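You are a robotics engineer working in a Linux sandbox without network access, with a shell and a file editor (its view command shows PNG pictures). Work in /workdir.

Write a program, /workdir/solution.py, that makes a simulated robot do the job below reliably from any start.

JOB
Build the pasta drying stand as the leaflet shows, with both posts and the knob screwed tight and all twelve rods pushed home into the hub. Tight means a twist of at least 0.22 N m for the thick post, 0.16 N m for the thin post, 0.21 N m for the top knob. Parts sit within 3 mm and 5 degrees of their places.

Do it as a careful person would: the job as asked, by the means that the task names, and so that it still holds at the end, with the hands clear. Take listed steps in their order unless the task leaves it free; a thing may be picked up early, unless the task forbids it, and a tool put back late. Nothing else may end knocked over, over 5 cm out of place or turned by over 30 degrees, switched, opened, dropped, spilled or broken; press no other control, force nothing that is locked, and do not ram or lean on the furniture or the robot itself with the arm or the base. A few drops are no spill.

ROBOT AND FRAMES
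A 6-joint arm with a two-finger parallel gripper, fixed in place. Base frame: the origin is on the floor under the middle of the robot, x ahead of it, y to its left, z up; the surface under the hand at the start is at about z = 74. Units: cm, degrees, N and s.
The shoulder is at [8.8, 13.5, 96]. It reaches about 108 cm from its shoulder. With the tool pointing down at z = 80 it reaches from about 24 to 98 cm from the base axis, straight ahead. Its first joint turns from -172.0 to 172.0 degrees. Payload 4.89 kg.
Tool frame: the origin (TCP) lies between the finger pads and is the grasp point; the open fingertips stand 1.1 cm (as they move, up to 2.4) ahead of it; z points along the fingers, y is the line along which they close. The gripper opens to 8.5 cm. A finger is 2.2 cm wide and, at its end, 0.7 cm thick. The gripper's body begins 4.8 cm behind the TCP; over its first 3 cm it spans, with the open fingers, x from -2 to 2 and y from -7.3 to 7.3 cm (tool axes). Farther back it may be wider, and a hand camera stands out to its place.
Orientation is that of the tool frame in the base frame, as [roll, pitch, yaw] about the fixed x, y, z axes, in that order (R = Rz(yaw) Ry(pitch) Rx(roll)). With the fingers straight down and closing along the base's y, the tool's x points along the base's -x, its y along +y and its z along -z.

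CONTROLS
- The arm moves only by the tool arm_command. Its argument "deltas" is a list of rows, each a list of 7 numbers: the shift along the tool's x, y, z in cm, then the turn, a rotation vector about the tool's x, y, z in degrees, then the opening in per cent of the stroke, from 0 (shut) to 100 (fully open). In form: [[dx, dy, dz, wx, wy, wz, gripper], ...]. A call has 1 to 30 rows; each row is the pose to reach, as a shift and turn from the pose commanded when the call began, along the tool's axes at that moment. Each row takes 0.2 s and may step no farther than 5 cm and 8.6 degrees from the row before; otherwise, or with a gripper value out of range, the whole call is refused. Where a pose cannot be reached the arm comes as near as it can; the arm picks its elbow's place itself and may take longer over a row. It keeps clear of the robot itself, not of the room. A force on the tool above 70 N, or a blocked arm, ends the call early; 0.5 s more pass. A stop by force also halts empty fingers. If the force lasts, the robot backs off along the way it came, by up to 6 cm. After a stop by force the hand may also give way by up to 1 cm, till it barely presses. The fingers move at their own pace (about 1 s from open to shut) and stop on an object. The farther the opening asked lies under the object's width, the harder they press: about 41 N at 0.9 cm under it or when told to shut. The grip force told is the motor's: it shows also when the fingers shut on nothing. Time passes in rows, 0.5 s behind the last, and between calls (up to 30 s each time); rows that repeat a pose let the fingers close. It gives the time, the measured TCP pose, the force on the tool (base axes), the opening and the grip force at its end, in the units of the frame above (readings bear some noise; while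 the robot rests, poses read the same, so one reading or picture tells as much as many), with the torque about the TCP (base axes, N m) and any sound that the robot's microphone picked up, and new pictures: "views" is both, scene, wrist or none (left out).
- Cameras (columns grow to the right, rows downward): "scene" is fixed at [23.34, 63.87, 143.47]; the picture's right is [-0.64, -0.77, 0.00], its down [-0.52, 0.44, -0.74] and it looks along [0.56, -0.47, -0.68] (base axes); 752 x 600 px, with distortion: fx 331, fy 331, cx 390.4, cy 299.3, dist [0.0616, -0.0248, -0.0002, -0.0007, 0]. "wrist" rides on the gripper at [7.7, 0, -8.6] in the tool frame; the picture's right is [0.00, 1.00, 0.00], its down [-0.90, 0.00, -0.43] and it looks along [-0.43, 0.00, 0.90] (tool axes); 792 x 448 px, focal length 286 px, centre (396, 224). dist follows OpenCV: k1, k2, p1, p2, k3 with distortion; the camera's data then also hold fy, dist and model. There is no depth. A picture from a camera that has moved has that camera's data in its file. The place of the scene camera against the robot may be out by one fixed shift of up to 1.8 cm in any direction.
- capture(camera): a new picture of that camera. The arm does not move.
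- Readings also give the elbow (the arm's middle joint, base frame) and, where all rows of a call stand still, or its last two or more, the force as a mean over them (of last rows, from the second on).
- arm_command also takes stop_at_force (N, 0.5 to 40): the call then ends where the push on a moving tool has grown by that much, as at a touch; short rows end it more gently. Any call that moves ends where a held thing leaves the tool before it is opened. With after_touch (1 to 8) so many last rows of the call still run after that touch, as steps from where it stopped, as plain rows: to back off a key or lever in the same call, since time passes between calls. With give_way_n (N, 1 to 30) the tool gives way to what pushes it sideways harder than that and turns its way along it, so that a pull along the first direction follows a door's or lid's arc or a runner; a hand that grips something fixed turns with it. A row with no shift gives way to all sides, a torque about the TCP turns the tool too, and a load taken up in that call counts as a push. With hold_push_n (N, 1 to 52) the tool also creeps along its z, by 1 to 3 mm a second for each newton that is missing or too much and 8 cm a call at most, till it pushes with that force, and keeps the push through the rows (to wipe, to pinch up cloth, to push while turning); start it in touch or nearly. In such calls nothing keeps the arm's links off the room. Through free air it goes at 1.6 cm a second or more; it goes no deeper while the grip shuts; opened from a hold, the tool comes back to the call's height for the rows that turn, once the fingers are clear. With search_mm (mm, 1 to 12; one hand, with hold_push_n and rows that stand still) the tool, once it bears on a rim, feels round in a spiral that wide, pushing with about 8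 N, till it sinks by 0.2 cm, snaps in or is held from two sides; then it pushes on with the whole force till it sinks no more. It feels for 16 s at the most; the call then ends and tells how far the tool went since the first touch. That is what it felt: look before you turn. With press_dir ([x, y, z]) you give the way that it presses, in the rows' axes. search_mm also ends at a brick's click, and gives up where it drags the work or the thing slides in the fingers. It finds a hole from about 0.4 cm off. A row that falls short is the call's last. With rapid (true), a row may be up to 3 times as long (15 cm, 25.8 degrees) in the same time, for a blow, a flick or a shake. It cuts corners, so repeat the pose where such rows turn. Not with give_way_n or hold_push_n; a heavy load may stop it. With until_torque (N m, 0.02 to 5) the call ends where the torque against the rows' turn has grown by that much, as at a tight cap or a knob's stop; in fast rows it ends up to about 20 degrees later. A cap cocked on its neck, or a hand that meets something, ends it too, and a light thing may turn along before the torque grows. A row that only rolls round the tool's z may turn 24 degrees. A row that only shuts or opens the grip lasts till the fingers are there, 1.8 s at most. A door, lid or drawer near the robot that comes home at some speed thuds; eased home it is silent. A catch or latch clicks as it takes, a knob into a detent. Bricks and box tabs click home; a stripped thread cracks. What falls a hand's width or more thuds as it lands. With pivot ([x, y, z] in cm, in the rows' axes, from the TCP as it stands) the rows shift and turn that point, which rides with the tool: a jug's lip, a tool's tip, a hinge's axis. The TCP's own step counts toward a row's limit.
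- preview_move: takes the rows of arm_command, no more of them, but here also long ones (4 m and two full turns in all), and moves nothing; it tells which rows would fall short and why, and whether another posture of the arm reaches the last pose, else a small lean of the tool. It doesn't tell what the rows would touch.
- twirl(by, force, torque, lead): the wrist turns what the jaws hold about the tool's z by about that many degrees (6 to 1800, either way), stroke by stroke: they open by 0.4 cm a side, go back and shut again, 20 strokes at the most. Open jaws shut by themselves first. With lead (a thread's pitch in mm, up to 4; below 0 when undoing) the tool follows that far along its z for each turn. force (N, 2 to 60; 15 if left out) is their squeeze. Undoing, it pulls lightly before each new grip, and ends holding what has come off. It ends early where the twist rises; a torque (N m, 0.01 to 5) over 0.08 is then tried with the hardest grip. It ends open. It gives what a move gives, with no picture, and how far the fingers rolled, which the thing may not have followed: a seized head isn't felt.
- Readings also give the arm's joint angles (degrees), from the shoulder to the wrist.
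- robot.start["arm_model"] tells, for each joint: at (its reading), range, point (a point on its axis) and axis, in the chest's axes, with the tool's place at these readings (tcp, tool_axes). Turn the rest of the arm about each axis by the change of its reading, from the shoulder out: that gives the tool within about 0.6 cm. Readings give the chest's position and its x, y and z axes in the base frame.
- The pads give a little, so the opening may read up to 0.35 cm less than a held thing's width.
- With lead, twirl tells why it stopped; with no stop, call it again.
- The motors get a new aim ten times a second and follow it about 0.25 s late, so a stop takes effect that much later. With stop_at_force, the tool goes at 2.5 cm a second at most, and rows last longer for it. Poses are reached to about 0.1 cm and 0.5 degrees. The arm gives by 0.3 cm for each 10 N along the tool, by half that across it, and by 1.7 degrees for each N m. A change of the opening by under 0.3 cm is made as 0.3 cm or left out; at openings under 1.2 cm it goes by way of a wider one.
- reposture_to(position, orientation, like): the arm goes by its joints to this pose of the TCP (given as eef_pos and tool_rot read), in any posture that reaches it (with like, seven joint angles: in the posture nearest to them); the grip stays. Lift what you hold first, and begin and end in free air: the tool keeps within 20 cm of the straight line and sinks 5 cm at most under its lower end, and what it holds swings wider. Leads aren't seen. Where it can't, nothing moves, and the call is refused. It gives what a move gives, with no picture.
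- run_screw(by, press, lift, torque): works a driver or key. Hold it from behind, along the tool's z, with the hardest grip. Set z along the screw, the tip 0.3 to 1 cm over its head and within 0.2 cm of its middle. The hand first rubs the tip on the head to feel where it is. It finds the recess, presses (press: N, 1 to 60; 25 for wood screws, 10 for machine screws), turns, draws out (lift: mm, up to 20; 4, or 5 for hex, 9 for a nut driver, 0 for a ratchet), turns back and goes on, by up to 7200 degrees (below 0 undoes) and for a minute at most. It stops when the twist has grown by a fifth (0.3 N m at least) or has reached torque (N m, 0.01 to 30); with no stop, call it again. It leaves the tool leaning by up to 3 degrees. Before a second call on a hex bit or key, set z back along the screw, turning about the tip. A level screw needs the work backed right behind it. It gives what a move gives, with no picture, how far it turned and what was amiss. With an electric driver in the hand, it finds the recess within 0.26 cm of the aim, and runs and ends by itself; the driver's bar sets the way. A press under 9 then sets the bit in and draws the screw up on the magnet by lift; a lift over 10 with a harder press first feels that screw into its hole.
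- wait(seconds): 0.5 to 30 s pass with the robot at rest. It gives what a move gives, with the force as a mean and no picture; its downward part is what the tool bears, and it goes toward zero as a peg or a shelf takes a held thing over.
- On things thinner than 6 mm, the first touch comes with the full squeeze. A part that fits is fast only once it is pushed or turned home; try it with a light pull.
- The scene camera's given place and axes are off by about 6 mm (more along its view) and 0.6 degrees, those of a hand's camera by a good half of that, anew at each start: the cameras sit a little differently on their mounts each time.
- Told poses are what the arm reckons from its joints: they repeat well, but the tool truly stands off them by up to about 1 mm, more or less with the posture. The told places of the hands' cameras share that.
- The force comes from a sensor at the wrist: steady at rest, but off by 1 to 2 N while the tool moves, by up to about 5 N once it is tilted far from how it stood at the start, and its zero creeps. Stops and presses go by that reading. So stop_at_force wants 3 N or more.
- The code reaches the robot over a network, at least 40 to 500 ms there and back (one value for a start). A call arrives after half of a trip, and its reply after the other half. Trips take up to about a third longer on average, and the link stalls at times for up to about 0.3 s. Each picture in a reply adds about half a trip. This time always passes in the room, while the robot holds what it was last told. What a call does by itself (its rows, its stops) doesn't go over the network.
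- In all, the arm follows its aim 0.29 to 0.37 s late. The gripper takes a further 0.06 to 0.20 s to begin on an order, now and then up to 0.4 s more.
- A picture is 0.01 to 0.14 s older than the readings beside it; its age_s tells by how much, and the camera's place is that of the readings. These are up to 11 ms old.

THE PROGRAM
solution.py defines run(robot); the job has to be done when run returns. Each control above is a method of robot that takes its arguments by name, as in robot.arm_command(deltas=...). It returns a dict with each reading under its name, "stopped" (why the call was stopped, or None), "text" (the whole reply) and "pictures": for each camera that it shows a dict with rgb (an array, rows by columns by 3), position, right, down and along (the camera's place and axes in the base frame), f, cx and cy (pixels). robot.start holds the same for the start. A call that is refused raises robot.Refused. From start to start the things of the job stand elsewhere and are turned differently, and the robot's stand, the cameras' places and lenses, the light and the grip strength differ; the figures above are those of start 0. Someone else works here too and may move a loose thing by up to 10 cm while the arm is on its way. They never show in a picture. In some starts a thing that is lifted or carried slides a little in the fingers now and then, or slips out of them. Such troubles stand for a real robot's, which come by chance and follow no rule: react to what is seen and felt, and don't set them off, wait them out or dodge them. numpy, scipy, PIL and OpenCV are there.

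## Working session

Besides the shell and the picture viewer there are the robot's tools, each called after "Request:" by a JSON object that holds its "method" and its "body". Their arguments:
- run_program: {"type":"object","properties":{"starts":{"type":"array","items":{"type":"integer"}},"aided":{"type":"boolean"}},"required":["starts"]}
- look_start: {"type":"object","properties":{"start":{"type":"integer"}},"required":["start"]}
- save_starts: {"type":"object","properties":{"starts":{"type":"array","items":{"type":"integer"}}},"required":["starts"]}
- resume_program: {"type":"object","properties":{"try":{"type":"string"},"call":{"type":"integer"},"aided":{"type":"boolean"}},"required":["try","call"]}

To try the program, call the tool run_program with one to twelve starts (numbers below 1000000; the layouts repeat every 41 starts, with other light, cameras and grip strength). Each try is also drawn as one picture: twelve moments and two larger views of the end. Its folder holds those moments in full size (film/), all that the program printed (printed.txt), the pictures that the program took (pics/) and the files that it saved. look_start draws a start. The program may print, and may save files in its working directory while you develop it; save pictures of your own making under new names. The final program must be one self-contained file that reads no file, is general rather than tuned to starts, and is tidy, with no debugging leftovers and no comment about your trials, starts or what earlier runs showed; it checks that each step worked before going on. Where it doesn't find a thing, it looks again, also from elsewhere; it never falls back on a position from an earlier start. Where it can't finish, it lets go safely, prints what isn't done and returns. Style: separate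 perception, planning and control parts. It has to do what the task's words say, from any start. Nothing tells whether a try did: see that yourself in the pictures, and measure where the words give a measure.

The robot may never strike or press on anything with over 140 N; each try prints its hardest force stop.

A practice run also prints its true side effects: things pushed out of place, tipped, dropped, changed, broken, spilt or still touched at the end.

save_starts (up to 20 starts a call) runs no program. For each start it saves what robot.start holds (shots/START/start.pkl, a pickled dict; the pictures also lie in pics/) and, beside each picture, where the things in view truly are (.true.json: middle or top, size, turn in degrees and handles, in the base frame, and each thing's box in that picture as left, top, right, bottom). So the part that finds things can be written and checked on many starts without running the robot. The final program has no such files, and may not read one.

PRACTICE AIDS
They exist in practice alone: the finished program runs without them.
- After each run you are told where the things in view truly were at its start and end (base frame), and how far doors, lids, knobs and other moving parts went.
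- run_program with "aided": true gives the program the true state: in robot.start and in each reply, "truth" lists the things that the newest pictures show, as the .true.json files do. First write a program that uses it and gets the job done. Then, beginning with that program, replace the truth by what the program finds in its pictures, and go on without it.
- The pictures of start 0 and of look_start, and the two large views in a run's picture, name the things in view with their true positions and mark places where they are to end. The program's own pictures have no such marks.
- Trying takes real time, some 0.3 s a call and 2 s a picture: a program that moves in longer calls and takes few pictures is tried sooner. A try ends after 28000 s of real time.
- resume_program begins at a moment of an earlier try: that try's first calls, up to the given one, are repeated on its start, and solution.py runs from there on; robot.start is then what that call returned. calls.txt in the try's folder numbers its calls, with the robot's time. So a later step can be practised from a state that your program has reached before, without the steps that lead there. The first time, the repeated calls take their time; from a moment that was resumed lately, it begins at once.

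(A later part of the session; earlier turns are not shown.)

```bash
cd /workdir && python3 dev/summ.py runs/030_start{12,14,15,16,17,18,21,32}; for s in 11 13 19 22; do echo == $s; tail -12 runs/030_start$s/log.txt | cut -c1-200; done
```

```text
030_start12 t1126 push 12/12 short -0.11..0.22 ex -0.18..0.02 minsup 0.94 tw 0.46 0.31 0.43 slid
030_start14 t1234 push 12/13 short -0.20..0.02 ex -0.16..-0.02 minsup 0.93 b22:y-0.4 tw 0.29 0.25 0.33 slid
030_start15 t1658 push 3/24 short -0.23..0.02   tw 0.49 0.31 0.32 slid 0.9 1.5 0.9 0.9 0.9 0.9 0.3 0.9 1.5 1.0 0.9 0.9 0.9 1.4 0.9 0.9
      !! insert_rod the rod did not go into its hole
      !! insert_rod the rod did not go into its hole
      !! insert_rod the rod did not go into its hole
      !! insert_rod the drying rod keeps sliding in the fingers
      !! insert_rod the rod did not go into its hole
      !! insert_rod the drying rod keeps sliding in the fingers
030_start16 t609 push 0/0    tw 0.60 0.21 slid 0.9 0.8
       c32 t120 go/travel 23 [54.1,-28.39,84.11] e  stopped in row 9: the held thing left the tool;  
      !! put_on a move was stopped: stopped in row 9: the held thi
      >> seek thick post 
      !! screw the top knob does not get tight
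030_start17 t431 push 0/0    tw 0.01 0.34 0.27 slid
      >> seek rod hub 
      !! pick the rod hub is not between the fingers
      !! put_on the rod hub is not between the fingers
      !! pick the top knob is out of reach
      !! put_on the top knob is out of reach
030_start18 t1008 push 12/12 short -0.10..0.14 ex -0.20..-0.05 minsup 0.90 tw 0.37 0.31 0.30 slid
030_start21 t1144 push 12/12 short -0.20..0.09 ex -0.20..0.00 minsup 0.90 b22:y-0.5 tw 0.45 0.30 0.31 slid
      >> seek flour dish 
      !! pick the flour dish is not between the fingers
      !! put_on the flour dish is not between the fingers
030_start32 t1133 push 12/13 short -0.10..0.06 ex -0.44..0.00 minsup 0.88 b45:y0.3 b45:y1.3 b23:y0.5 b-22:y-0.3 b-45:y0.6 b-45:y2.3 tw 0.32 0.22 0.30 slid 0.4
== 11
  fit fit_mounted flour dish [53.51,-43.21,77.41] d [-0.03,0.02,0.01] ang 0.1 sup 0.91
  fit fit_mounted flour dish [53.51,-43.21,77.42] d [-0.04,0.02,-0.78] ang 0.1 sup 0.91
  fit fit_mounted flour dish [53.26,-43.14,79.26] d [-0.28,0.09,0.26] ang 0.0 sup 0.32
  seat flour dish [-0.03,0.02,0.01] sup 0.91
>> put_on thick post
>> pick thick post
!! pick the thick post is out of reach
!! put_on the thick post is out of reach
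>> withdraw
 c27 t109 draw_back/travel 4 [42.38,-42.9,98.86] e [-0.03,-0.09,0.03] q7 -70 F [0.6,-1.,0.5] Tz 0.1 w 8.53 0.0  
 c28 t112 go/travel 9 [37.06,-36.61,115.97] e [-0.02,-0.03,-0.03] q7 -16 F [-0.1,0.7,-0.6] Tz 0.0 w 8.53 0.1  
cpu 37.83790567
== 13
  fit fit_mounted flour dish [55.6,-23.19,77.4] d [-0.04,-0.01,-0.] ang 0.2 sup 0.91
  fit fit_mounted flour dish [55.6,-23.19,77.4] d [-0.04,-0.,-0.8] ang 0.2 sup 0.91
  fit fit_mounted flour dish [55.47,-23.21,79.01] d [-0.16,-0.03,0.01] ang 0.0 sup 0.30
  seat flour dish [-0.04,-0.,-0.] sup 0.91
>> put_on thick post
>> pick thick post
!! pick the thick post is out of reach
!! put_on the thick post is out of reach
>> withdraw
 c27 t111 draw_back/travel 4 [44.83,-26.07,98.8] e [-0.02,-0.01,-0.03] q7 -78 F [0.6,-2.,1.5] Tz 0.09 w 8.51 0.1  
 c28 t114 go/travel 9 [45.87,-26.73,115.97] e [0.01,0.02,-0.03] q7 -16 F [-0.3,0.,-0.6] Tz -0.01 w 8.51 0.1  
cpu 43.394440989
== 19
  fit fit_mounted flour dish [57.23,-25.83,77.4] d [0.05,-0.02,0.] ang 0.1 sup 0.90
  fit fit_mounted flour dish [57.23,-25.83,77.41] d [0.04,-0.02,-0.79] ang 0.1 sup 0.90
  fit fit_mounted flour dish [57.,-25.68,79.21] d [-0.18,0.13,0.21] ang 0.0 sup 0.32
  seat flour dish [0.05,-0.02,0.] sup 0.90
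>> put_on thick post
>> pick thick post
!! pick the thick post is out of reach
!! put_on the thick post is out of reach
>> withdraw
 c27 t105 draw_back/travel 4 [46.29,-28.42,98.88] e [-0.04,-0.05,0.04] q7 -75 F [-0.1,-1.3,0.] Tz 0.08 w 8.47 0.0  
 c28 t108 go/travel 9 [45.37,-27.72,116.03] e [0.12,-0.09,0.03] q7 -16 F [0.,0.2,0.6] Tz -0.01 w 8.47 0.2  
cpu 39.193349408
== 22
  fit fit_mounted flour dish [72.61,-25.93,77.4] d [-0.02,0.01,0.] ang 0.2 sup 0.90
  fit fit_mounted flour dish [72.61,-25.93,77.41] d [-0.02,0.01,-0.79] ang 0.2 sup 0.90
  fit fit_mounted flour dish [72.37,-25.79,79.22] d [-0.26,0.16,0.22] ang 0.0 sup 0.32
  seat flour dish [-0.02,0.01,0.01] sup 0.90
>> put_on thick post
>> pick thick post
!! pick the thick post is out of reach
!! put_on the thick post is out of reach
>> withdraw
 c27 t112 draw_back/travel 4 [62.14,-29.53,98.84] e [0.06,0.01,0.01] q7 -66 F [-1.4,-0.4,-1.] Tz -0.03 w 8.46 0.1  
 c28 t114 go/travel 9 [48.5,-22.32,115.99] e [0.03,0.04,-0.01] q7 -16 F [0.2,0.2,0.] Tz 0.0 w 8.46 0.0  
cpu 39.772024423
```

```bash
cd /workdir && cat src/30_planning.py
```

```text
# =============================================================================
# Planning
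# =============================================================================

BASE_AXIS, SHOULDER_HEIGHT = np.array([6.0, 0.0, 0.0]), 96.0
UPPER_ARM, FOREARM, WRIST_OFFSET, WRIST_LINK, HAND = 42.5, 39.2, 13.4, 10.0, 24.2
ROLL_LIMIT = 171.0
MARGIN = 2.0             # the robot passes things at this distance where it can
STANDOFF = 9.0           # the hand looks at a part from this far behind its grasp
LET_GO = 4.0             # it draws back this far from a part that it has set in place
HOVER = 1.2              # a held part waits this far before its stud or hole


def wrist_axes(places, pointing):
    """The wrist's centre, the normal of the arm's plane and the direction of the last wrist link."""
    centre = places - HAND * pointing
    reach = np.maximum(norm(flat(centre - BASE_AXIS), axis=-1), WRIST_OFFSET)
    left = heading(azimuth(centre - BASE_AXIS) - np.degrees(np.arcsin(WRIST_OFFSET / reach)) + 90)
    return centre, left, unit(np.cross(pointing, left))


def roll_of(places, turns):
    """The angle of the arm's last joint."""
    link, front = wrist_axes(places, turns[..., 2])[2], -turns[..., 0]
    return np.degrees(np.arctan2(dot(np.cross(link, front), turns[..., 2]), dot(link, front)))


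def rolled(places, pointing, roll):
    """Tool orientations with the fingers pointing a given way and the last joint at a given angle."""
    link, a = wrist_axes(places, pointing)[2], np.radians(roll)[..., None]
    x = -link * np.cos(a) - np.cross(pointing, link) * np.sin(a)
    return np.stack([x, np.cross(pointing, x), pointing], axis=-1)


def arm_spheres(places, turns):
    """Spheres that cover the arm's links at tool poses, their radii, and which poses are in reach."""
    pointing = turns[..., 2]
    centre, left, link = wrist_axes(places, pointing)
    shoulder = BASE_AXIS + Z * SHOULDER_HEIGHT
    wrist = centre - WRIST_LINK * link - WRIST_OFFSET * left
    span = norm(wrist - shoulder, axis=-1, keepdims=True)
    way = (wrist - shoulder) / span
    foot = (span ** 2 + UPPER_ARM ** 2 - FOREARM ** 2) / (2 * span)
    elbow = shoulder + way * foot + np.cross(way, left) * np.sqrt(np.maximum(UPPER_ARM ** 2 - foot ** 2, 0))
    reached = ((span[:, 0] < UPPER_ARM + FOREARM - 0.45) & (span[:, 0] > 22) & (abs(dot(pointing, left)) < 0.85)
               & (abs(roll_of(places, turns)) <= ROLL_LIMIT))
    links = [((shoulder + elbow) / 2 + 13.5 * left, elbow + 13.5 * left, 4, 6.5),
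             (elbow + 8 * left, elbow, 2, 6.8), (elbow, wrist, 9, 5.0),
             (wrist - 1.5 * left, centre - WRIST_LINK * link, 4, 5.2),
             (centre - (WRIST_LINK + 2) * link, centre, 4, 5.0),
             (centre - 2 * pointing, places - 9.5 * pointing, 6, 4.7)]
    spheres = np.stack([a + (b - a) * t for a, b, n, _ in links for t in np.linspace(0, 1, n)], axis=1)
    return spheres, np.concatenate([np.full(n, r) for _, _, n, r in links]), reached


def hand_spheres(opening):
    """Spheres in the tool frame that cover the fingers and the camera, and their radii."""
    points, radii = [np.array([8.2, 0, -9.7]), np.array([4.5, 0, -11.5])], [3.9, 3.0]
    for spans in finger_boxes(opening):
        ticks = [np.linspace(low, high, int((high - low) / 1.6) + 2) for low, high in spans]
        corners = list(product(*ticks))
        points += corners
        radii += [0.0 if spans[0][1] < 1.5 else 0.6] * len(corners)
    return np.array(points), np.array(radii)


def clearance(places, turns, opening, solids, load=None):
    """The least gap between the robot, with what it holds, and the solids; -9 where out of reach."""
    spheres, radii, reached = arm_spheres(places, turns)
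    points, sizes = hand_spheres(opening)
    if load is not None:
        shell = load.shell()
        points, sizes = np.vstack([points, shell]), np.append(sizes, np.zeros(len(shell)))
    gaps = np.full(len(places), 9.0)
    hand = places[:, None] + points @ np.swapaxes(turns, 1, 2)
    for centres, margins in ((spheres, radii), (hand, sizes)):
        middle = centres.mean(axis=1)
        extent = norm(centres - middle[:, None], axis=-1).max(axis=1) + margins.max() + 3
        for solid in solids:
            near = reached & (solid.distance(middle) < extent)
            if near.any():
                gaps[near] = np.minimum(gaps[near], (solid.distance(centres[near]) - margins).min(axis=1))
        gaps[(centres[..., 2] - margins).min(axis=1) < TABLE + 0.05] = -1
    return np.where(reached, gaps, -9.0)


def unpack(poses):
    return np.array([pose.p for pose in poses]), np.array([pose.R for pose in poses])


def between(start, goal, step, degrees=7.5):
    """Poses along a straight line, start left out, on which the last joint keeps within its range."""
    first, last = roll_of(*unpack([start, goal]))
    count = int(np.ceil(max(norm(goal.p - start.p) / step, 1)))
    while True:
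        t = np.linspace(0, 1, count + 1)
        places = start.p + (goal.p - start.p) * t[:, None]
        pointing = unit(start.R[:, 2] + (goal.R[:, 2] - start.R[:, 2]) * t[:, None])
        turns = rolled(places, pointing, first + (last - first) * t)
        widest = norm(turn_vector(np.swapaxes(turns[:-1], 1, 2) @ turns[1:]), axis=1).max()
        if widest <= degrees or count > 200:
            return [Pose(*pose) for pose in zip(places[1:], turns[1:])]
        count = max(count + 1, int(count * widest / degrees))


def carried(pose, shift, lean=0.0, roll=0.0):
    """A tool pose after a shift, with the last joint and the fingers' direction changed only as told."""
    place, joint = pose.p + shift, np.clip(roll_of(pose.p, pose.R) + roll, -ROLL_LIMIT + 0.1, ROLL_LIMIT - 0.1)
    return Pose(place, rolled(place, unit(pose.R[:, 2] + lean), joint))


def detour(start, goal, free):
    """The corners of the shortest way with one plain step away from each end; or None."""
    def vias(end):
        shifts = [Z * rise for rise in (4, 8, 13, 19, 25, 32, 39)] + [-end.R[:, 2] * 8]
        shifts += [Z * rise + heading(azimuth(end.p - BASE_AXIS) + side) * far for rise, far, side
                   in product((3, 12, 22, 32), (8, 16), (180, 120, -120, 60, -60, 0))]
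        return [(0.0, end)] + [(norm(shift) + 0.5 * norm(flat(shift)), carried(end, shift)) for shift in shifts]

    pairs = sorted(product(vias(start), vias(goal)), key=lambda ab: ab[0][0] + ab[1][0] + norm(ab[0][1].p - ab[1][1].p))
    known, tries = {start: True, goal: True}, 0
    for (_, a), (_, b) in pairs:
        for via, leg in ((a, (start, a)), (b, (b, goal))):
            if via not in known:
                known[via] = free(*leg)
        if known[a] and known[b]:
            if free(a, b):
                return [via for via in (a, b) if via not in (start, goal)] + [goal]
            tries += 1
            if tries > 200:
                break
    return None


def ramble(start, goal, free):
    """The corners of a way found by random steps from both ends; or None."""
    random, trees = np.random.default_rng(0), ([[start]], [[goal]])
    for i in range(1500):
        own, other = trees[i % 2], trees[1 - i % 2]
        branch, size = own[random.integers(len(own))], random.uniform(0.3, 1.5)
        step = carried(branch[-1], size * random.normal([0, 0, 2], 6), size * random.normal(0, 0.15, 3),
                       size * random.normal(0, 20))
        if step.R[2, 2] > -0.5 or not free(branch[-1], step):
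            continue
        own.append(branch + [step])
        link = min(other, key=lambda b: norm(b[-1].p - step.p))
        if free(step, link[-1]):
            way, corners = (own[-1] + link[::-1])[::1 if i % 2 == 0 else -1], []
            while len(way) > 1:
                way = way[max(k for k in range(1, len(way)) if k == 1 or free(way[0], way[k])):]
                corners.append(way[0])
            return corners
    return None


def route(start, goal, opening, solids, load=None):
    """The corners of a short, low way clear of the solids, the goal last; or None.

    The way keeps a margin; near an end that is tight itself, it need only be no tighter.
    """
    ends = clearance(*unpack([start, goal]), opening, solids, load)
    if ends[1] < -2:
        return None

    def free(a, b, near):
        places, turns = unpack(between(a, b, 1.0, 5))
        away = norm(places[:, None] - [start.p, goal.p], axis=-1)
        need = np.maximum(ends, -0.3) - 0.15 + 0.2 * np.maximum(away - near, 0)
        gaps = clearance(places, turns, opening, solids, load)
        return np.all((gaps >= np.minimum(need.min(axis=1), MARGIN)) | (away[:, 0] < 1.1) & (ends[0] < -2))

    for search, near in ((detour, 0), (detour, 8), (ramble, 8)):
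        corners = search(start, goal, partial(free, near=near))
        if corners:
            return corners
    return None


def way_out(pose, opening, solids):
    """The nearest pose in a straight line at which the open fingers are clear of a part between them; or None."""
    x, z = pose.R[:, 0], pose.R[:, 2]
    for shift in (-5 * z, -8 * z, 5.5 * x, -5.5 * x):
        gaps = clearance(*unpack([pose, *between(pose, pose.shifted(shift), 0.5)]), opening, solids)
        if gaps.min() > max(gaps[0] - 0.2, -1) and gaps[-1] > 1.2:
            return pose.shifted(shift)
    return None


@dataclass(frozen=True, eq=False)
class Grasp:
    thing: Thing
    pose: Pose
    opening: float       # on the way in
    width: float         # when shut on the part
    cost: float

    @property
    def held(self):
        """The part in the tool frame."""
        return self.thing.moved(self.pose.inverse())

    def carried_to(self, thing):
        """The same grasp on the part at a slightly different place."""
        R = swing(self.thing.axis, thing.axis)
        pose = Pose(thing.centre + R @ (self.pose.p - self.thing.centre), R @ self.pose.R)
        return replace(self, thing=thing, pose=pose)


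def backed_off(pose, by):
    return pose.shifted(-pose.R[:, 2] * by)


def rim_grasps(dish):
    """Pinches of the dish's sloping wall."""
    for yaw, extra, flip in product(range(0, 360, 15), (0, 7, 14), (1, -1)):
        out, slope = heading(yaw), np.radians(12.5 + extra)
        z, x = -Z * np.cos(slope) - out * np.sin(slope), flip * np.cross(Z, out)
        pose = Pose(out * 6.93 + Z * 0.8 - z * fingertip(0), np.column_stack([x, np.cross(z, x), z]))
        yield Grasp(dish, dish.frame @ pose, 2.2, 0.47, extra)


def top_grasps(thing):
    """Grasps from above of a standing part, the hub by its boss."""
    height, width = {THICK: (6.0, 3.6), THIN: (7.8, 2.8), HUB: (2.55, 3.8),
                     COLLAR: (0.15, 2.75), KNOB: (0.9, 3.25)}[thing.part]
    for yaw, lean in product(range(0, 360, 15), (0, 10, -10, 20, -20, 30, 40)):
        R = pointing_down(yaw, lean)
        tip = Z * (height + (1.12 * abs(np.sin(np.radians(lean))) if thing.part in (HUB, COLLAR) else 0))
        tip = tip + heading(yaw) * np.clip(lean / 60, -0.4, 0.4)
        yield Grasp(thing, thing.frame @ Pose(tip - R[:, 2] * fingertip(width), R), width + 1.7, width,
                    abs(lean) * (0.3 if lean > 0 else 0.5))


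def side_grasp(thing, height, front, lean, bank, cost):
    """A grasp across a lying part; the tool's -x heads along front times its axis."""
    width = 2 * thing.part.radius
    R = turn(thing.axis * bank) @ pointing_down(azimuth(front * thing.axis), lean)
    spot = thing.at(height)
    room = (spot[2] - TABLE - 0.15 - 1.12 * abs(R[2, 0]) - (width / 2 + 1.3) * abs(R[2, 1])) / -R[2, 2]
    depth = fingertip(width) - min(1.0, room)
    return Grasp(thing, Pose(spot - R[:, 2] * depth, R), width + (1.2 if thing.part is ROD else 1.8), width, cost)


def grasps(thing):
    part = thing.part
    if part is DISH:
        return list(rim_grasps(thing))
    if not thing.lying:
        return list(top_grasps(thing))
    if part is ROD:
        return [side_grasp(rod, height, front, lean, bank,
                           2 * abs(height - 6.3) + 8 * (front > 0) + 0.3 * abs(lean) + 0.4 * abs(bank))
                for rod, height, front, lean, bank in product(
                    (thing, thing.reversed()), (6.3, 5.2, 8.5), (-1, 1), (0, 12, -12, 22, -22, 32), (0, 15, -15))]
    return [side_grasp(thing, 0.72 * part.length, front, -front * slant, 0, abs(slant - 45) / 3 + 25 * (front < 0))
            for front, slant in product((1, -1), (50, 45, 38, 30, 22))]


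def strain(poses, gaps):
    """A cost for tool poses that are tight or near the last joint's limits."""
    return 12 * np.maximum(1.2 - gaps, 0) ** 2 + (abs(roll_of(*unpack(poses))) / 110) ** 3


def least_gap(poses, shifts, opening, solids):
    """The clearance of each pose, the least over some shifts of it."""
    places, turns = unpack(poses)
    return np.min([clearance(places + shift(turns), turns, opening, solids) for shift in shifts], axis=0)


def lead_of(target):
    """The shift from a part's place in the stand to where it waits just clear of its stud or hole."""
    return target.axis * (HOVER + (HOLE_DEPTH if target.part is ROD else stud_end(target.part) - level(target.part)))


def plan_placing(held, roll, opening, target, solids):
    """The cost and the tool pose of the best way to set a part, given in the tool frame, at a target; or None."""
    hand = held.frame.inverse()
    first = azimuth(-Z @ target.frame.R) - azimuth(hand.R[:, 2]) if target.lying else 0
    spins = np.arange(0, 360, ROD_FACET if target.lying else 10)
    poses = [target.frame @ upright(np.zeros(3), first + spin) @ hand for spin in spins]
    places, turns = unpack(poses)
    gaps = least_gap(poses, (lambda R: 0, lambda R: lead_of(target), lambda R: -LET_GO * R[..., 2]), opening, solids)
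    costs = strain(poses, gaps) + abs(roll_of(places, turns) - roll) / 90 + 0.1 * angle(turns[..., 2], -Z)
    costs[gaps < 0.05] = np.inf
    return (costs.min(), poses[costs.argmin()]) if np.isfinite(costs.min()) else None


def plan_transfer(thing, target, pick_solids, place_solids):
    """The best grasp of a thing with which it can be set at its target; or None."""
    options = grasps(thing)
    poses = [grasp.pose for grasp in options]
    gaps = least_gap(poses, [lambda R, by=by: -by * R[..., 2] for by in (0, 4, STANDOFF)],
                     options[0].opening, pick_solids)
    costs = np.array([grasp.cost for grasp in options]) + strain(poses, gaps)
    best, least, tried = None, np.inf, 0
    for i in np.argsort(costs):
        if costs[i] > least or tried > 25:
            break
        grasp = options[i]
        placing = gaps[i] >= 0.1 and plan_placing(grasp.held, roll_of(grasp.pose.p, grasp.pose.R), grasp.opening,
                                                  target, place_solids)
        tried += bool(placing)
        if placing and costs[i] + placing[0] < least:
            best, least = grasp, costs[i] + placing[0]
    return best


def viewpoints(target, distance, leans, solids, opening, load=None):
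    """Free tool poses that have a target near the middle of the picture, the least twisted first."""
    poses = []
    for lean, side in product(leans, (0, 40, -40, 80, -80, 120, -120, 155, -155)):
        R = pointing_down(azimuth(target - BASE_AXIS) + side, lean)
        poses.append(Pose(target - R @ [7.7 - 0.3 * distance, 0, 0.95 * distance - 8.6], R))
    gaps = clearance(*unpack(poses), opening, solids, load)
    return [pose for pose, gap in zip(poses, gaps) if gap > 2]


def overview(bearing, radius):
    """A tool pose high over the table."""
    return Pose(BASE_AXIS + heading(bearing) * radius + Z * (TABLE + 42), pointing_down(bearing, 5 * (radius > 70)))
```

```bash
cd /workdir && cat src/20_perception.py
```

```text
# =============================================================================
# Perception
# =============================================================================

# Mean and spread of (log brightness, log red/green, log blue/green), all against the table top.
COLOURS = {
    "table": ((-0.10, 0.00, 0.00), (0.22, 0.03, 0.04)),
    "white": ((0.45, 0.035, -0.01), (0.16, 0.03, 0.04)),
    "dark": ((-1.00, 0.04, -0.02), (0.30, 0.06, 0.06)),
    "tile": ((0.00, 0.26, -0.11), (0.30, 0.05, 0.04)),
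    "blue": ((-0.30, -0.27, 0.44), (0.35, 0.10, 0.13)),
    "red": ((-0.35, 0.80, -0.07), (0.40, 0.20, 0.08)),
    "brass": ((-0.30, 0.26, -0.62), (0.50, 0.08, 0.15)),
    "wood": ((-0.35, 0.32, -0.32), (0.35, 0.06, 0.08)),
    "beige": ((0.18, 0.16, -0.23), (0.24, 0.035, 0.055)),
}
# The thick post's dark wood takes in the other browns, as its sheen and shade do.
WALNUT = ((-0.85, 0.32, -0.17), (0.45, 0.08, 0.13))

# How far a thing may be from where it is expected: shifts in cm, then turns in degrees.
ON_TABLE = np.array([3, 3, 0.02, 0.1, 0.1, 20])
ON_STUD = np.array([0.3, 0.3, 0.5, 0.3, 0.3, 0.3])
ANYHOW = np.array([3, 3, 1, 10, 10, 20])
IN_HOLE = np.array([0.1, 0.1, 1, 3, 3, 0.1])
IN_FINGERS = np.array([1, 0.03, 1, 0.3, 10, 0.3])
IN_PINCH = np.array([1, 0.3, 1, 3, 10, 5])
MOUNT_SLACK = np.array([0.4, 0.4, 0.6, 0.4, 0.4, 0.4])


class Camera:
    """What all wrist pictures share: the mount's error and the light's colour on the table."""

    def __init__(self):
        self.error = np.zeros(6)
        self.tint = None

    def table_colour(self, tones):
        """The table's tone in one picture, taken from its smooth, grey areas."""
        smooth = cv2.GaussianBlur(tones[..., 0], (0, 0), 1.5)
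        rough = cv2.blur(abs(cv2.Laplacian(smooth, -1)), (15, 15))
        calm = tones[:250:2, ::2][rough[:250:2, ::2] < 0.008]
        tint = np.zeros(2) if self.tint is None else self.tint
        grey = calm
        for width in (0.2, 0.08, 0.04) if self.tint is None else (0.04,):
            near = calm[abs(calm[:, 1:] - tint).max(axis=1) < width]
            if len(near) > 500:
                grey, tint = near, np.median(near[:, 1:], axis=0)
        if len(grey) == 0:
            grey = tones.reshape(-1, 3)
        return np.array([np.percentile(grey[:, 0], 45), *(tint if self.tint is None else self.tint)])


class View:
    """One wrist picture, with where it was taken from."""

    def __init__(self, picture, tool, opening, camera):
        self.camera, self.tool = camera, tool
        self.told = Pose(np.array(picture["position"], float),
                         np.column_stack([picture[k] for k in ("right", "down", "along")]))
        self.focal, self.middle = picture["f"], np.array([picture["cx"], picture["cy"]])
        rgb = cv2.GaussianBlur(np.asarray(picture["rgb"], np.float32), (0, 0), 0.7)
        self.size = np.array(rgb.shape[1::-1])
        mix = np.array([[1 / 3, 1, 0], [1 / 3, -1, -1], [1 / 3, 0, 1]], np.float32)
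        self.tones = np.log(rgb + 6) @ mix
        self.table = camera.table_colour(self.tones)
        self.signal = rgb @ (mix * [1, 1.5, 1.5]).astype(np.float32) / float(np.exp(self.table[0]))
        self.hand = [box(tool, *spans) for spans in finger_boxes(opening)]
        self.hand.append(box(tool, (-2, 2), (-7.3, 7.3), (-9, -5.4)))
        self._shares = None

    @property
    def pose(self):
        return self.told @ small_motion(self.camera.error)

    def project(self, points):
        q = self.pose.local(points)
        return self.middle + self.focal * q[..., :2] / np.maximum(q[..., 2:], 0.01)

    def sees(self, points, solids=()):
        pixels, eye = self.project(points), self.pose.p
        seen = np.all((pixels > 2) & (pixels < self.size - 3), axis=-1)
        for solid in (*self.hand, *solids):
            seen[seen] = ~solid.hides(eye, points[seen])
        return seen

    def share(self, colour):
        """For each pixel, the belief that it has this colour."""
        if self._shares is None:
            tones = self.tones - self.table.astype(np.float32)

            def weight(mean, spread):
                distance = (((tones - np.float32(mean)) / np.float32(spread)) ** 2).sum(axis=2)
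                return (1 + distance / 8) ** -5.5 / float(np.prod(spread))

            weights, walnut = {name: weight(*model) for name, model in COLOURS.items()}, weight(*WALNUT)
            total = sum(weights.values())
            shares = {name: w / total for name, w in weights.items()}
            shares["walnut"] = (walnut + weights["wood"] + weights["tile"]) / (walnut + total)
            self._shares = {name: (255 * share).astype(np.uint8) for name, share in shares.items()}
        return self._shares[colour]

    def colour_at(self, colour, points):
        u, v = np.moveaxis(np.clip(np.rint(self.project(points)), 0, self.size - 1).astype(int), -1, 0)
        return self.share(colour)[v, u] / 255


def sample(image, pixels):
    return map_coordinates(image, [pixels[..., 1], pixels[..., 0]], np.float32, order=1, mode="nearest")


# ---- finding things by colour and shape -------------------------------------

def grid(middle, reach, step):
    """Points on the table within a distance of a place."""
    ticks = np.arange(-reach, reach + step / 2, step)
    offsets = np.stack([*np.meshgrid(ticks, ticks), np.zeros((len(ticks),) * 2)], axis=-1).reshape(-1, 3)
    return flat(middle) + Z * TABLE + offsets[norm(offsets, axis=1) <= reach]


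def colour_seen(views, colour, points, solids=()):
    """The mean belief in a colour at points, over the views that see them; 0 if none does."""
    total, count = np.zeros((2, *points.shape[:-1]))
    for view in views:
        seen = view.sees(points, solids)
        total += seen * view.colour_at(colour, points)
        count += seen
    return total / np.maximum(count, 1)


def contrast(views, colour, probes, solids):
    """How much more of a colour each candidate has just inside its outline than just outside."""
    total = weight = 0
    for view in views:
        inner, outer = probes(view.pose.p)
        seen = view.sees(inner, solids) & view.sees(outer, solids)
        gain = seen * (view.colour_at(colour, inner) - view.colour_at(colour, outer))
        trust = seen.mean(axis=-1) ** 3
        total = total + trust * gain.sum(axis=-1) / np.maximum(seen.sum(axis=-1), 1)
        weight = weight + trust
    return total / np.maximum(weight, 0.5)


def cylinder_outline(eye, centres, axes, length, radius, sides):
    """Points round the outlines of many cylinders as seen from an eye."""
    sight = centres - eye
    side = unit(np.cross(axes, sight))
    front = np.cross(side, axes) * -np.sign(dot(axes, sight) + 1e-9)[:, None]
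    arc = np.radians([30, 70, 110, 150])
    flank = np.linspace(-0.8, 0.8, sides)
    around = np.concatenate([arc, -arc, np.zeros(sides), np.full(sides, np.pi)])[:, None]
    along = np.concatenate([np.ones(4), -np.ones(4), flank, flank])[:, None]
    return (centres[:, None] + axes[:, None] * along * length / 2
            + radius * (side[:, None] * np.cos(around) + front[:, None] * np.sin(around)))


def likeness(views, part, centres, axes, solids=()):
    """How well the pictures show the part at each of many places."""
    gap, sides = np.clip(0.25 * part.radius, 0.3, 0.8), int(part.length / 2) + 1

    def probes(eye):
        return [cylinder_outline(eye, centres, axes, part.length + 2 * grow, part.radius + grow, sides)
                for grow in (-gap, gap)]

    return contrast(views, part.colour, probes, solids) if len(centres) else np.zeros(0)


def candidates(views, part, area, height, lying, solids=(), most=1):
    """The likeliest places of a part whose middle is at a height over the area."""
    centres = area + Z * height
    probes = heading(np.arange(0, 360, 90)) * 0.85 * part.radius if part.radius > 6 else np.zeros((1, 3))
    centres = centres[colour_seen(views, part.colour, centres[:, None] + probes, solids).mean(axis=1) > 0.3]
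    ways = heading(np.arange(0, 180, min(15, 50 * part.radius / part.length))) if lying else Z[None]
    centres, axes = np.repeat(centres, len(ways), axis=0), np.tile(ways, (len(centres), 1))
    for sign in (1, -1) if part.radius < 6 else ():
        keep = colour_seen(views, part.colour, centres + sign * 0.4 * part.length * axes, solids) > 0.3
        centres, axes = centres[keep], axes[keep]
    scores, found = likeness(views, part, centres, axes, solids), []
    while len(found) < most and np.any(scores > 0.35):
        best = scores.argmax()
        found.append(Thing.about(part, centres[best], axes[best]))
        scores[found[-1].solids()[0].distance(centres) < 0.4] = 0
    return found


def find_table(views, near):
    """The frame in the middle of the table top, x pointing away from the robot."""
    ticks = np.arange(-130, 131.0)
    cells = np.stack([*np.meshgrid(ticks, ticks, indexing="ij"), np.zeros((len(ticks),) * 2)], axis=-1)
    middle = flat(near) + Z * TABLE
    top = colour_seen(views, "table", cells + middle).astype(np.float32)
    size, best = np.array(TABLE_SIZE[::-1], int), (-np.inf, None)
    for yaw in azimuth(near) + np.arange(-80, 80, 1.0):
        turned = sample(top, (cells @ turn(Z * yaw).T)[..., 1::-1] - ticks[0])
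        inner, whole, outer = (cv2.boxFilter(turned, -1, tuple(map(int, size + grow)), normalize=False)
                               for grow in (-5, 1, 7))
        score = (whole - inner) - (outer - whole)
        cell = np.unravel_index(score.argmax(), score.shape)
        best = max(best, (score[cell], upright(upright(middle, yaw).world(cells[cell]), yaw)), key=lambda b: b[0])
    return best[1]


def find_leaflet(views, area):
    """The frame on the leaflet's lower edge, or None."""
    slope = np.array([np.sin(np.radians(LEAFLET_LEAN)), 0, np.cos(np.radians(LEAFLET_LEAN))])
    spots = area[colour_seen(views, "white", area + Z * 0.5) > 0.3]
    yaws = np.arange(0, 360, 2.0)
    spots, backs = np.repeat(spots, len(yaws), axis=0), np.tile(heading(yaws), (len(spots), 1))

    def on_sheet(sideways, up):
        return (spots[:, None] + np.cross(Z, backs)[:, None] * np.array(sideways)[:, None]
                + (backs * slope[0] + Z * slope[2])[:, None] * np.array(up)[:, None])

    for sideways, up, colour in ((19, 0.8, "white"), (-19, 0.8, "white"), (0, -2.5, "table")):
        keep = colour_seen(views, colour, on_sheet([sideways], [up])[:, 0]) > 0.3
        spots, backs = spots[keep], backs[keep]
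    if len(spots) == 0:
        return None
    edge, rise = np.linspace(-19, 19, 9), np.linspace(2, LEAFLET_SLANT - 3, 6)

    def border(grow):
        flank = np.full(6, LEAFLET_WIDTH / 2 + grow)
        return on_sheet([*edge, *flank, *-flank], [*np.full(9, -grow), *rise, *rise])

    scores = contrast(views, "white", lambda eye: (border(-0.6), border(0.8)), ())
    best = scores.argmax()
    return upright(spots[best], azimuth(backs[best])) if scores[best] > 0.4 else None


# ---- measuring things by their edges ----------------------------------------

def outline(view, thing):
    """Points on a thing's visible outline and bore, with their outward normals in the picture."""
    frame, solids, pieces = thing.frame, thing.solids(), []
    circle = heading(np.arange(0, 360, 7.5))
    for i, lump in enumerate(thing.part.lumps):
        rings = np.vstack([circle * r + Z * h for h, r in lump])
        pieces.append((rings, 1, solids[:i] + solids[i + 1:len(thing.part.lumps)]))
    if thing.part.hole:
        pieces.append((circle * thing.part.hole[1] + Z * thing.part.hole[0], -1, []))
    points, normals = [np.zeros((0, 3))], [np.zeros((0, 2))]
    for rings, outward, own in pieces:
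        rings = frame.world(rings)
        rings = rings[view.pose.local(rings)[:, 2] > 1]
        if len(rings) < 3:
            continue
        pixels = view.project(rings)
        hull = cv2.convexHull(pixels.astype(np.float32), returnPoints=False)[:, 0]
        hull = np.append(hull, hull[0])
        steps = np.diff(pixels[hull], axis=0)
        run = np.append(0, np.cumsum(norm(steps, axis=1)))
        marks = np.linspace(0, run[-1], int(np.clip(run[-1] / 3, 12, 150)), endpoint=False)
        spots = np.column_stack([np.interp(marks, run, c) for c in rings[hull].T])
        along = unit(steps[np.searchsorted(run, marks, "right") - 1])
        seen = view.sees(spots, own)
        points.append(spots[seen])
        normals.append(outward * along[seen, ::-1] * [1, -1])
    return np.vstack(points), np.vstack(normals)


@dataclass
class Edges:
    """Where a picture shows edges near a thing's outline."""
    points: np.ndarray     # on the outline
    slopes: np.ndarray     # pixels along the normal for each cm that a point moves
    offsets: np.ndarray    # pixels from the outline to the edge
    weights: np.ndarray

    def rows(self, frame):
        """How the outline's offsets change with a small motion in a frame."""
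        twist = np.radians(np.cross(self.points - frame.p, self.slopes))
        return np.hstack([self.slopes @ frame.R, twist @ frame.R])

    def support(self):
        """The share of the outline that lies on an edge of the right colour."""
        near = abs(self.offsets) < np.maximum(1.2, 0.09 * norm(self.slopes, axis=1))
        return float(np.sum(near & (self.weights > 0.25)) / max(len(near), 12))


def find_edges(view, thing, reach, solids=()):
    """Looks across the outline, up to reach cm to either side, for the part's edge."""
    points, normals = outline(view, thing)
    seen = view.sees(points, solids)
    points, normals = points[seen], normals[seen]
    pose, pixels = view.pose, view.project(points)
    scale = view.focal / pose.local(points)[:, 2:]
    slopes = scale * np.column_stack([normals, -dot(normals, pixels - view.middle) / view.focal]) @ pose.R.T
    width = np.maximum(reach * scale, 2.0)
    span = np.ceil(width.max(initial=0)) + 4
    steps = np.arange(-span, span + 0.25, 0.5)
    lines = pixels[:, None] + normals[:, None] * steps[:, None]
    profiles = np.stack([sample(view.signal[..., c], lines) for c in range(3)], axis=-1)
    change = 2 * norm(gaussian_filter1d(profiles, 1.4, axis=1, order=1), axis=-1)
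    own = gaussian_filter1d(sample(view.share(thing.part.colour), lines) / 255, 1.5, axis=1)
    inside, outside = np.roll(own, 5, axis=1), np.roll(own, -5, axis=1)
    merit = np.minimum(change / 0.05, 1) * (0.4 * inside + 0.6 * np.maximum(inside - outside, 0) + 0.05)
    peaks = (change >= np.roll(change, 1, axis=1)) & (change > np.roll(change, -1, axis=1))
    merit *= peaks & (abs(steps) <= width)
    best = np.argmax(merit * np.sqrt(change) * (1 - 0.4 * (steps / width) ** 2), axis=1)
    i, best = np.arange(len(best)), np.clip(best, 1, len(steps) - 2)
    before, peak, after = (change[i, best + k] for k in (-1, 0, 1))
    shift = 0.5 * (after - before) / np.maximum(2 * peak - before - after, 1e-9)
    return Edges(points, slopes, steps[best] + 0.5 * np.clip(shift, -1, 1), merit[i, best])


def robust_step(rows, offsets, weights, x, slack):
    """A least-squares step that discounts stray edges and keeps x within its slack."""
    step = np.zeros(len(x))
    for scale in (8, 4, 2, 1, 0.7, 0.5, 0.5):
        w = weights / (1 + ((offsets - rows @ step) / scale) ** 2) / 2
        step = np.linalg.solve((rows.T * w) @ rows + np.diag(slack ** -2.0),
                               (rows.T * w) @ offsets - x / slack ** 2)
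    return step


def fit(views, thing, slack, solids=(), frame=None, reach=0.8):
    """Moves a thing, within its slack in a frame, onto the pictures' edges. Gives its support too."""
    frame = frame or upright(thing.centre)
    x = np.zeros(6)
    for narrowing in (1, 0.5, 0.25, 0.15, 0.15):
        moved = thing.moved(frame @ small_motion(x) @ frame.inverse())
        found = [find_edges(view, moved, reach * narrowing, solids) for view in views]
        edges = Edges(*(np.concatenate(c) for c in zip(*(vars(e).values() for e in found))))
        pivot = frame.shifted(frame.R @ x[:3])
        x = x + robust_step(edges.rows(pivot), edges.offsets, edges.weights, x, slack)
    return thing.moved(frame @ small_motion(x) @ frame.inverse()), edges.support()


def fit_mounted(views, place, solids):
    """Fits a part on its stud or in its hole, where it may stand out a little. Gives its support too."""
    slack, frame = IN_HOLE if place.part is ROD else ON_STUD, place.slid(HOLE_DEPTH / 2).frame
    fits = [fit(views, place.slid(by), slack, solids, frame, 0.6) for by in (0, 0.8, 1.6)]
    return max(fits, key=lambda f: f[1])


def calibrate(camera, views, things, solids=()):
    """Finds the camera mount's error from upright things seen in several views; refines them too."""
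    slack = np.concatenate([MOUNT_SLACK, np.full(2 * len(things), 5.0)])
    for reach in (1.5, 0.8, 0.4, 0.2, 0.15):
        rows, offsets, weights = [], [], []
        for view, (i, thing) in product(views, enumerate(things)):
            edges = find_edges(view, thing, reach, solids)
            block = np.zeros((len(edges.offsets), len(slack)))
            block[:, :6] = -edges.rows(view.pose)
            block[:, 6 + 2 * i:8 + 2 * i] = edges.slopes[:, :2]
            rows.append(block)
            offsets.append(edges.offsets)
            weights.append(edges.weights)
        x = np.concatenate([camera.error, np.zeros(2 * len(things))])
        step = robust_step(np.vstack(rows), np.concatenate(offsets), np.concatenate(weights), x, slack)
        camera.error = camera.error + step[:6]
        things = [replace(t, base=t.base + [*d, 0]) for t, d in zip(things, step[6:].reshape(-1, 2))]
    return things


def stud_contrast(views, thing, solids=()):
    """How strongly something stands out where the thing's stud should be."""
    spots = thing.base + thing.axis * np.linspace(thing.part.length + 0.3, thing.part.stud - 0.2, 8)[:, None]
    side, strengths = across(thing.axis)[0], [0.0]
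    for view in views:
        seen = spots[view.sees(spots, [*solids, thing.solids()[0]])]
        lines = sample(view.signal[..., 0], view.project(seen[:, None] + side * np.arange(-0.7, 0.8, 0.1)[:, None]))
        strengths.extend(abs(np.diff(lines, 2)).sum(axis=1))
    return np.mean(strengths)


def right_way_round(views, thing, solids=()):
    """Tells the top end of a lying part from its bottom."""
    both = (thing, thing.reversed())
    if thing.part.stud:
        return max(both, key=lambda t: stud_contrast(views, t, solids))
    if thing.part is KNOB:
        return max((fit(views, t, ON_TABLE, solids, reach=0.5) for t in both), key=lambda f: f[1])[0]
    return thing


def find_parts(views, part, area, solids=(), most=1, fallen=False):
    """Looks for loose parts in every way that they can rest on the table or, if fallen, on low things."""
    stances = [(part.length / 2, False)] if part is not ROD else [(REST_HEIGHT, True)]
    if part.radius < 2:
        stances.append((part.radius, True))
    if fallen:
        stances += [(height + rise, lying) for height, lying in stances for rise in (1.2, 2.5)]
    fits = [fit(views, guess, ANYHOW if fallen else ON_TABLE, solids) for height, lying in stances
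            for guess in candidates(views, part, area, height, lying, solids, most + 1)]
    found = []
    for thing, support in sorted(fits, key=lambda f: -f[1]):
        if support > 0.55 and all(other.solids()[0].distance(thing.centre) > 0.4 for other in found):
            found.append(right_way_round(views, thing, solids) if thing.lying else thing)
    return found[:most]


def hole_phase(views, hub, solids=()):
    """The azimuth of one of the hub's side holes, from the dark spots round its rim; or None."""
    angles, wave = np.arange(0, 360, 0.5), 0
    ways = heading(angles)
    for view in views:
        spots = hub.base + ways * HUB.radius + Z * (HOLE_HEIGHT + np.array([-0.25, 0, 0.25]))[:, None, None]
        tone = sample(view.tones[..., 0], view.project(spots)).mean(axis=0)
        tone = tone - gaussian_filter1d(tone, 30, mode="wrap")
        aside = wrap(angles - azimuth(view.pose.p - hub.base))
        window = np.cos(np.radians(2 * aside)) ** 2 * (abs(aside) < 45) * view.sees(spots[1], solids)
        wave -= np.sum(window * tone * np.exp(1j * np.radians(RODS * angles))) / max(window.sum(), 30)
    return np.degrees(np.angle(wave)) / RODS if abs(wave) > 0.1 * len(views) else None


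def hole_offset(view, mouth, out):
    """How far to the left of its expected place a hole in the hub's rim is seen; or None."""
    plane = np.array([np.cross(Z, out), Z])
    shifts = np.array(list(product(np.arange(-1.2, 1.21, 0.02), np.arange(-0.3, 0.31, 0.05))))
    rays = heading(np.linspace(-10, 190, 15))[:, :2] @ plane
    inner, outer = (sample(view.tones[..., 0], view.project(mouth + (shifts @ plane)[:, None] + rays * radius))
                    for radius in (HOLE_RADIUS - 0.07, HOLE_RADIUS + 0.07))
    scores = np.sort(outer - inner, axis=1)[:, :10].mean(axis=1)
    facing = unit(view.pose.p - mouth) @ out > 0.4
    return shifts[scores.argmax(), 0] if facing and scores.max() > 0.25 else None


def fit_held(view, guess, slack=None):
    """Fits a held part, given and returned in the tool frame. Gives its support too."""
    if slack is None:
        slack = IN_PINCH if guess.part is DISH else IN_FINGERS
    thing, support = fit([view], guess.moved(view.tool), slack, frame=view.tool @ PADS, reach=0.6)
    return thing.moved(view.tool.inverse()), support


def refit_held(view, before):
    """Finds a held part again, however it may have slid between the pads. Gives its support too."""
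    eye = view.tool.local(view.pose.p)

    def unmoved(thing):
        ends = [(before.at(h), thing.at(h)) for h in (0, thing.part.length)]
        return all(norm(np.cross(unit(a - eye), b - a)) < 0.12 for a, b in ends)

    seems, support = fit_held(view, before)
    if not unmoved(seems) or support < 0.5:
        steps = np.arange(-2, 2.1, 0.25)
        slides = [before.moved(view.tool @ PADS @ small_motion(np.array([x, 0, z, 0, tip, 0])) @ PADS.inverse())
                  for x, z, tip in product(steps, steps, range(-40, 41, 5))]
        scores = likeness([view], before.part, *np.array([(t.centre, t.axis) for t in slides]).swapaxes(0, 1))
        other, backing = fit_held(view, slides[scores.argmax()].moved(view.tool.inverse()))
        if backing > support + 0.05:
            seems, support = other, backing
    return before if unmoved(seems) else seems, support
```

```bash
cd /workdir && cat dev/hook.py dev/dry.py dev/run.py; for s in 11 13 19 22 17; do echo == $s; grep -v "fit " runs/030_start$s/log.txt | grep -i "loose\|scene\|thick\|knob" | head -5 | cut -c1-300; done
```

```text
# ---- development instrumentation
import pickle, time, traceback
def _f(v): return np.array2string(np.asarray(v,float),precision=2,suppress_small=True,separator=',').replace(' ','')
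_LOG=open('log.txt','w'); _N=[0]; _T={}
def _log(*a): print(*a,file=_LOG,flush=True)
_send=Arm.send
def _s(self,rows,**o):
    r=_send(self,rows,**o); l=self.reply; _N[0]+=1
    extra=[x for x in l['text'].split('\n') if not x.startswith('stopped') and x.split(':')[0] not in('clock','eef_pos','tool_rot','force','torque','grip_width','grasp_force','joint angles','elbow','chest position','chest axes',"joints allow a turn about the tool's z of",'mean force','stopped','truth') and x]
    who=[f.name for f in traceback.extract_stack()[-6:-1] if f.name not in('follow','w','_s','persist')]
    _log(' c%d t%.0f'%(_N[0],l['clock']),'/'.join(who[-2:]),len(rows),_f(l['eef_pos']),'e',_f(self.pose.p-self.aim.p),'q7 %.0f'%l['joint angles'][6],'F',_f(l['force']),'Tz',l['torque'][2],'w',l['grip_width'],l['grasp_force'],(l['stopped'] or '')[:48],str(extra)[:260] if extra else '')
    return r
Arm.send=_s
_look=Arm.look; _V=[]
def _l(self):
    v=_look(self); _V.append((self.reply['clock'],v.told.p,v.told.R,v.tool.p,v.tool.R,self.width)); pickle.dump(_V,open('views.pkl','wb')); _log(' look',len(_V)-1); return v
Arm.look=_l
_fit=fit
def fit(views,thing,slack,solids=(),frame=None,reach=0.8):
    t,s=_fit(views,thing,slack,solids,frame,reach); who=traceback.extract_stack()[-2].name
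    if who not in('<listcomp>','<genexpr>','find_parts'): _log('  fit',who,thing.part.name,_f(t.centre),'d',_f(t.centre-thing.centre),'ang %.1f sup %.2f'%(angle(t.axis,thing.axis),s))
    return t,s
def _wrap(name):
    f=getattr(Builder,name)
    def w(self,*a,**k):
        _log('>>',name,*[getattr(x,'name',None) or getattr(getattr(x,'part',None),'name','') for x in a]); t0=time.process_time()
        try: r=f(self,*a,**k)
        except (Mishap,Stuck) as e: _log('!!',name,e); raise
        if name=='survey':
            s=self.scene; _log('cal',_f(self.camera.error),'foot',_f(s.foot),'cpu %.0f'%(time.process_time()-t0)); [_log('   ',t.part.name,_f(t.centre),_f(t.axis)) for t in s.loose if t.part is not ROD]; _log('    rods',len(s.all(ROD)))
            pickle.dump(dict(foot=s.foot,table=(s.table.p,s.table.R),fixed=[(x.pose.p,x.pose.R,x.half,x.round) for x in s.fixed],loose=[(t.part.name,t.base,t.axis) for t in s.loose],error=self.camera.error,tint=self.camera.tint),open('scene.pkl','wb'))
            if _STOP=='survey': raise Stuck('dev stop %d'%len(s.loose))
        if name=='check_load': _log('  load',_f(self.load.now.base),_f(self.load.now.axis),'slid %.2f'%self.load.now.apart(self.load.taken))
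        if name=='measure_holes': _log('  phase %.2f'%self.scene.phase,_f(self.scene.foot))
        return r
    setattr(Builder,name,w)
for _n in ('survey','seek','pick','put_on','screw','tighten','measure_holes','insert_rod','recover','check_load','inspect','locate_stand','check_rods','put_back','withdraw'): _wrap(_n)
_fm=fit_mounted
def fit_mounted(views,place,solids):
    t,s=_fm(views,place,solids)
    if place.part is ROD: _log('  rodend az %.0f ex %.2f yaw %.1f droop %.1f sup %.2f'%(azimuth(place.axis),(t.at(15)-place.at(15))@place.axis,wrap(azimuth(t.axis)-azimuth(place.axis)),np.degrees(t.axis[2]),s))
    else: _log('  seat',place.part.name,_f(t.base-place.base),'sup %.2f'%s)
    return t,s
_ph=Builder.push_home
def push_home(self,home,out):
    r=_ph(self,home,out); d=self.arm.pose.p-home.p; _log('  push az %.0f bank %.0f front %.0f'%(azimuth(out),np.degrees(np.arcsin(home.R[2,1])),home.R[:,0]@out),r,_f([d@out,d@np.cross(Z,out),d[2]])); return r
Builder.push_home=push_home
_ho=hole_offset
def hole_offset(*a):
    r=_ho(*a); _log('  hole',r if r is None else '%.2f'%r); return r
_run=run
def run(robot):
    try: _run(robot)
    except Exception: _log(traceback.format_exc()); print(traceback.format_exc()[-600:])
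    pickle.dump(_V,open('views.pkl','wb')); _log('cpu',time.process_time())
"""planning-only dry run of the whole job on recorded scenes"""
import sys; from run import *
import lib
G=lib.__dict__
class FakeRobot:
    class Refused(Exception): pass
    start=dict(eef_pos=[55,0,116],tool_rot=[180,0,180],grip_width=8.5)
class FA(Arm):
    def __init__(s): s.robot=FakeRobot; s.aim=overview(-20,55); s.opening=8.5; s.w=8.5; s.rows=0; s.b=None
    pose=property(lambda s:s.aim); width=property(lambda s:s.b.load.grasp.width if s.b.load else max(s.opening,0)); roll=property(lambda s:float(roll_of(s.aim.p,s.aim.R)))
    def send(s,rows,**o):
        s.rows+=len(rows); s.aim=s.aim@small_motion(np.array(rows[-1],float)); return True
    def look(s):
        v=View.__new__(View); v.hand=[]; v.tool=s.aim; return v
STAT={}
for nm in('detour','ramble'):
    def mk(nm,f):
        def w(*a):
            t=time.time(); r=f(*a); k=nm+str(a[2].keywords['near'])+('+' if r else '-'); STAT[k]=STAT.get(k,0)+1; return r
        return w
    G[nm]=mk(nm,G[nm])
def dry(sc,phase,verbose=False):
    b=Builder.__new__(Builder); b.scene=sc; b.arm=a=FA(); a.b=b; b.load=None; b.hole=None; notes=[]
    def pick(t):
        g=b.plan(t)
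        if g is None: raise Stuck('no grasp '+t.part.name)
        b.go(backed_off(g.pose,STANDOFF),g.opening); a.aim=g.pose; sc.forget(t); b.load=Load(g,g.held,g.held,g.held); a.opening=0; a.aim=a.aim.shifted(Z*2.5)
    def place():
        t=b.target(b.load.now.part); pl=plan_placing(b.load.now,a.roll,b.load.grasp.opening,t,sc.solids())
        if pl is None: raise Stuck('no placing')
        b.go(pl[1].shifted(lead_of(t))); a.aim=pl[1]; b.release(); return pl[1]
    step=''
    try:
        for part in STACK[1:]:
            step=part.name; pick(sc.all(part)[0]); place(); sc.built.append(part)
            if part.twist:
                step+=' screw'; w=2*part.radius; p=sc.mounted(part).at(part.length+{THICK:.2,THIN:2.1,KNOB:-.6}[part]); st=Pose(p,rolled(p,-Z,np.array(-160.)))
                bf=way_out(st,w+1.4,sc.solids())
                if bf is None: raise Stuck('no way in')
                if abs(bf.p[2]-p[2])<1: notes.append(part.name+' sideways')
                b.go(bf,w+1.4); a.aim=Pose(p,rolled(p,-Z,np.array(np.random.uniform(-46,26)))); sc.tight.add(part)
                if way_out(a.aim,w+1.4,sc.solids()) is None: notes.append('no way out')
                b.draw_back()
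            step=part.name+' inspect'; n=len(b.look_closely(sc.mounted(part).centre,18+1.5*part.radius,2,leans=(25,35,10),apart=30))
            if n<2: notes.append(step+' %d'%n)
        step='holes'; n=len(b.look_closely(sc.mounted(HUB).centre,22,2,leans=(30,40),apart=30)); sc.phase=phase
        if n<2: notes.append(step+' %d'%n)
        for i in range(12):
            step='rod %d'%i; pick(b.choose_rod()); ld=b.load; p=place(); sc.filled.add(b.hole)
            bank=np.degrees(np.arcsin(p.R[2,1]))
            if abs(bank)>3 or ld.now.axis[0]<0: notes.append('h%d b%.0f%s'%(b.hole,bank,'F'*int(ld.now.axis[0]<0)))
        step='final'; n=len(b.look_closely(sc.mounted(HUB).centre,30,3))
        if n<3: notes.append(step+' %d'%n)
        b.withdraw()
    except (Stuck,Mishap) as e: notes.append('FAILED at %s: %s'%(step,e))
    return notes,a.rows
if __name__=='__main__':
    for d in sys.argv[1:]:
        STAT.clear(); t0=time.time(); r=Run(d); n,rows=dry(r.scene(),np.random.uniform(-15,15)); print(d[-8:],'%.0fs'%(time.time()-t0),rows,STAT,n,flush=True)
from lib import *
class Run:
    def __init__(s,d):
        s.d=d if d.startswith('/') else '/workdir/'+d; s.sc=pickle.load(open(s.d+'/scene.pkl','rb')); s.V=pickle.load(open(s.d+'/views.pkl','rb'))
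        s.files=sorted(glob.glob(s.d+'/pics/*_wrist.png'),key=lambda f:int(os.path.basename(f).split('_')[0]))[1:]
        s.cam=Camera(); s.cam.error=s.sc['error']; s.cam.tint=s.sc['tint']
    def view(s,i):
        t,cp,cR,tp,tR,w=s.V[i]; p=loadpic(s.files[i]); v=View(p,Pose(tp,tR),w,s.cam); v.rgb=p['rgb']; return v
    def scene(s):
        sc=Scene(); sc.table=Pose(*s.sc['table']); sc.fixed=[Solid(Pose(p,R),h,r) for p,R,h,r in s.sc['fixed']]; sc.foot=s.sc['foot']
        P={p.name:p for p in (*STACK,ROD)}
        for n,b,a in s.sc['loose']: sc.add(Thing(P[n],b,a))
        return sc
== 11
    thick post [77.32,-44.68,75.8] [-0.54,-0.84,0.]
    top knob [108.5,-18.97,75.71] [0.,-0.,1.]
>> put_on thick post
>> pick thick post
!! pick the thick post is out of reach
== 13
    thick post [63.08,-53.29,75.79] [0.14,-0.99,-0.]
    top knob [94.71,-18.96,75.71] [-0.,0.,1.]
>> put_on thick post
>> pick thick post
!! pick the thick post is out of reach
== 19
    thick post [73.55,-41.53,75.78] [0.91,-0.42,-0.]
    top knob [79.57,-26.53,75.71] [-0.,0.,1.]
>> put_on thick post
>> pick thick post
!! pick the thick post is out of reach
== 22
    thick post [68.99,-50.27,75.79] [0.42,-0.91,-0.]
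    top knob [92.05,-26.87,75.71] [-0.,0.,1.]
>> put_on thick post
>> pick thick post
!! pick the thick post is out of reach
== 17
    thick post [58.83,-41.,75.8] [0.21,-0.98,-0.]
    top knob [103.51,-19.12,75.71] [0.,-0.,1.]
>> put_on thick post
>> pick thick post
>> screw thick post
```

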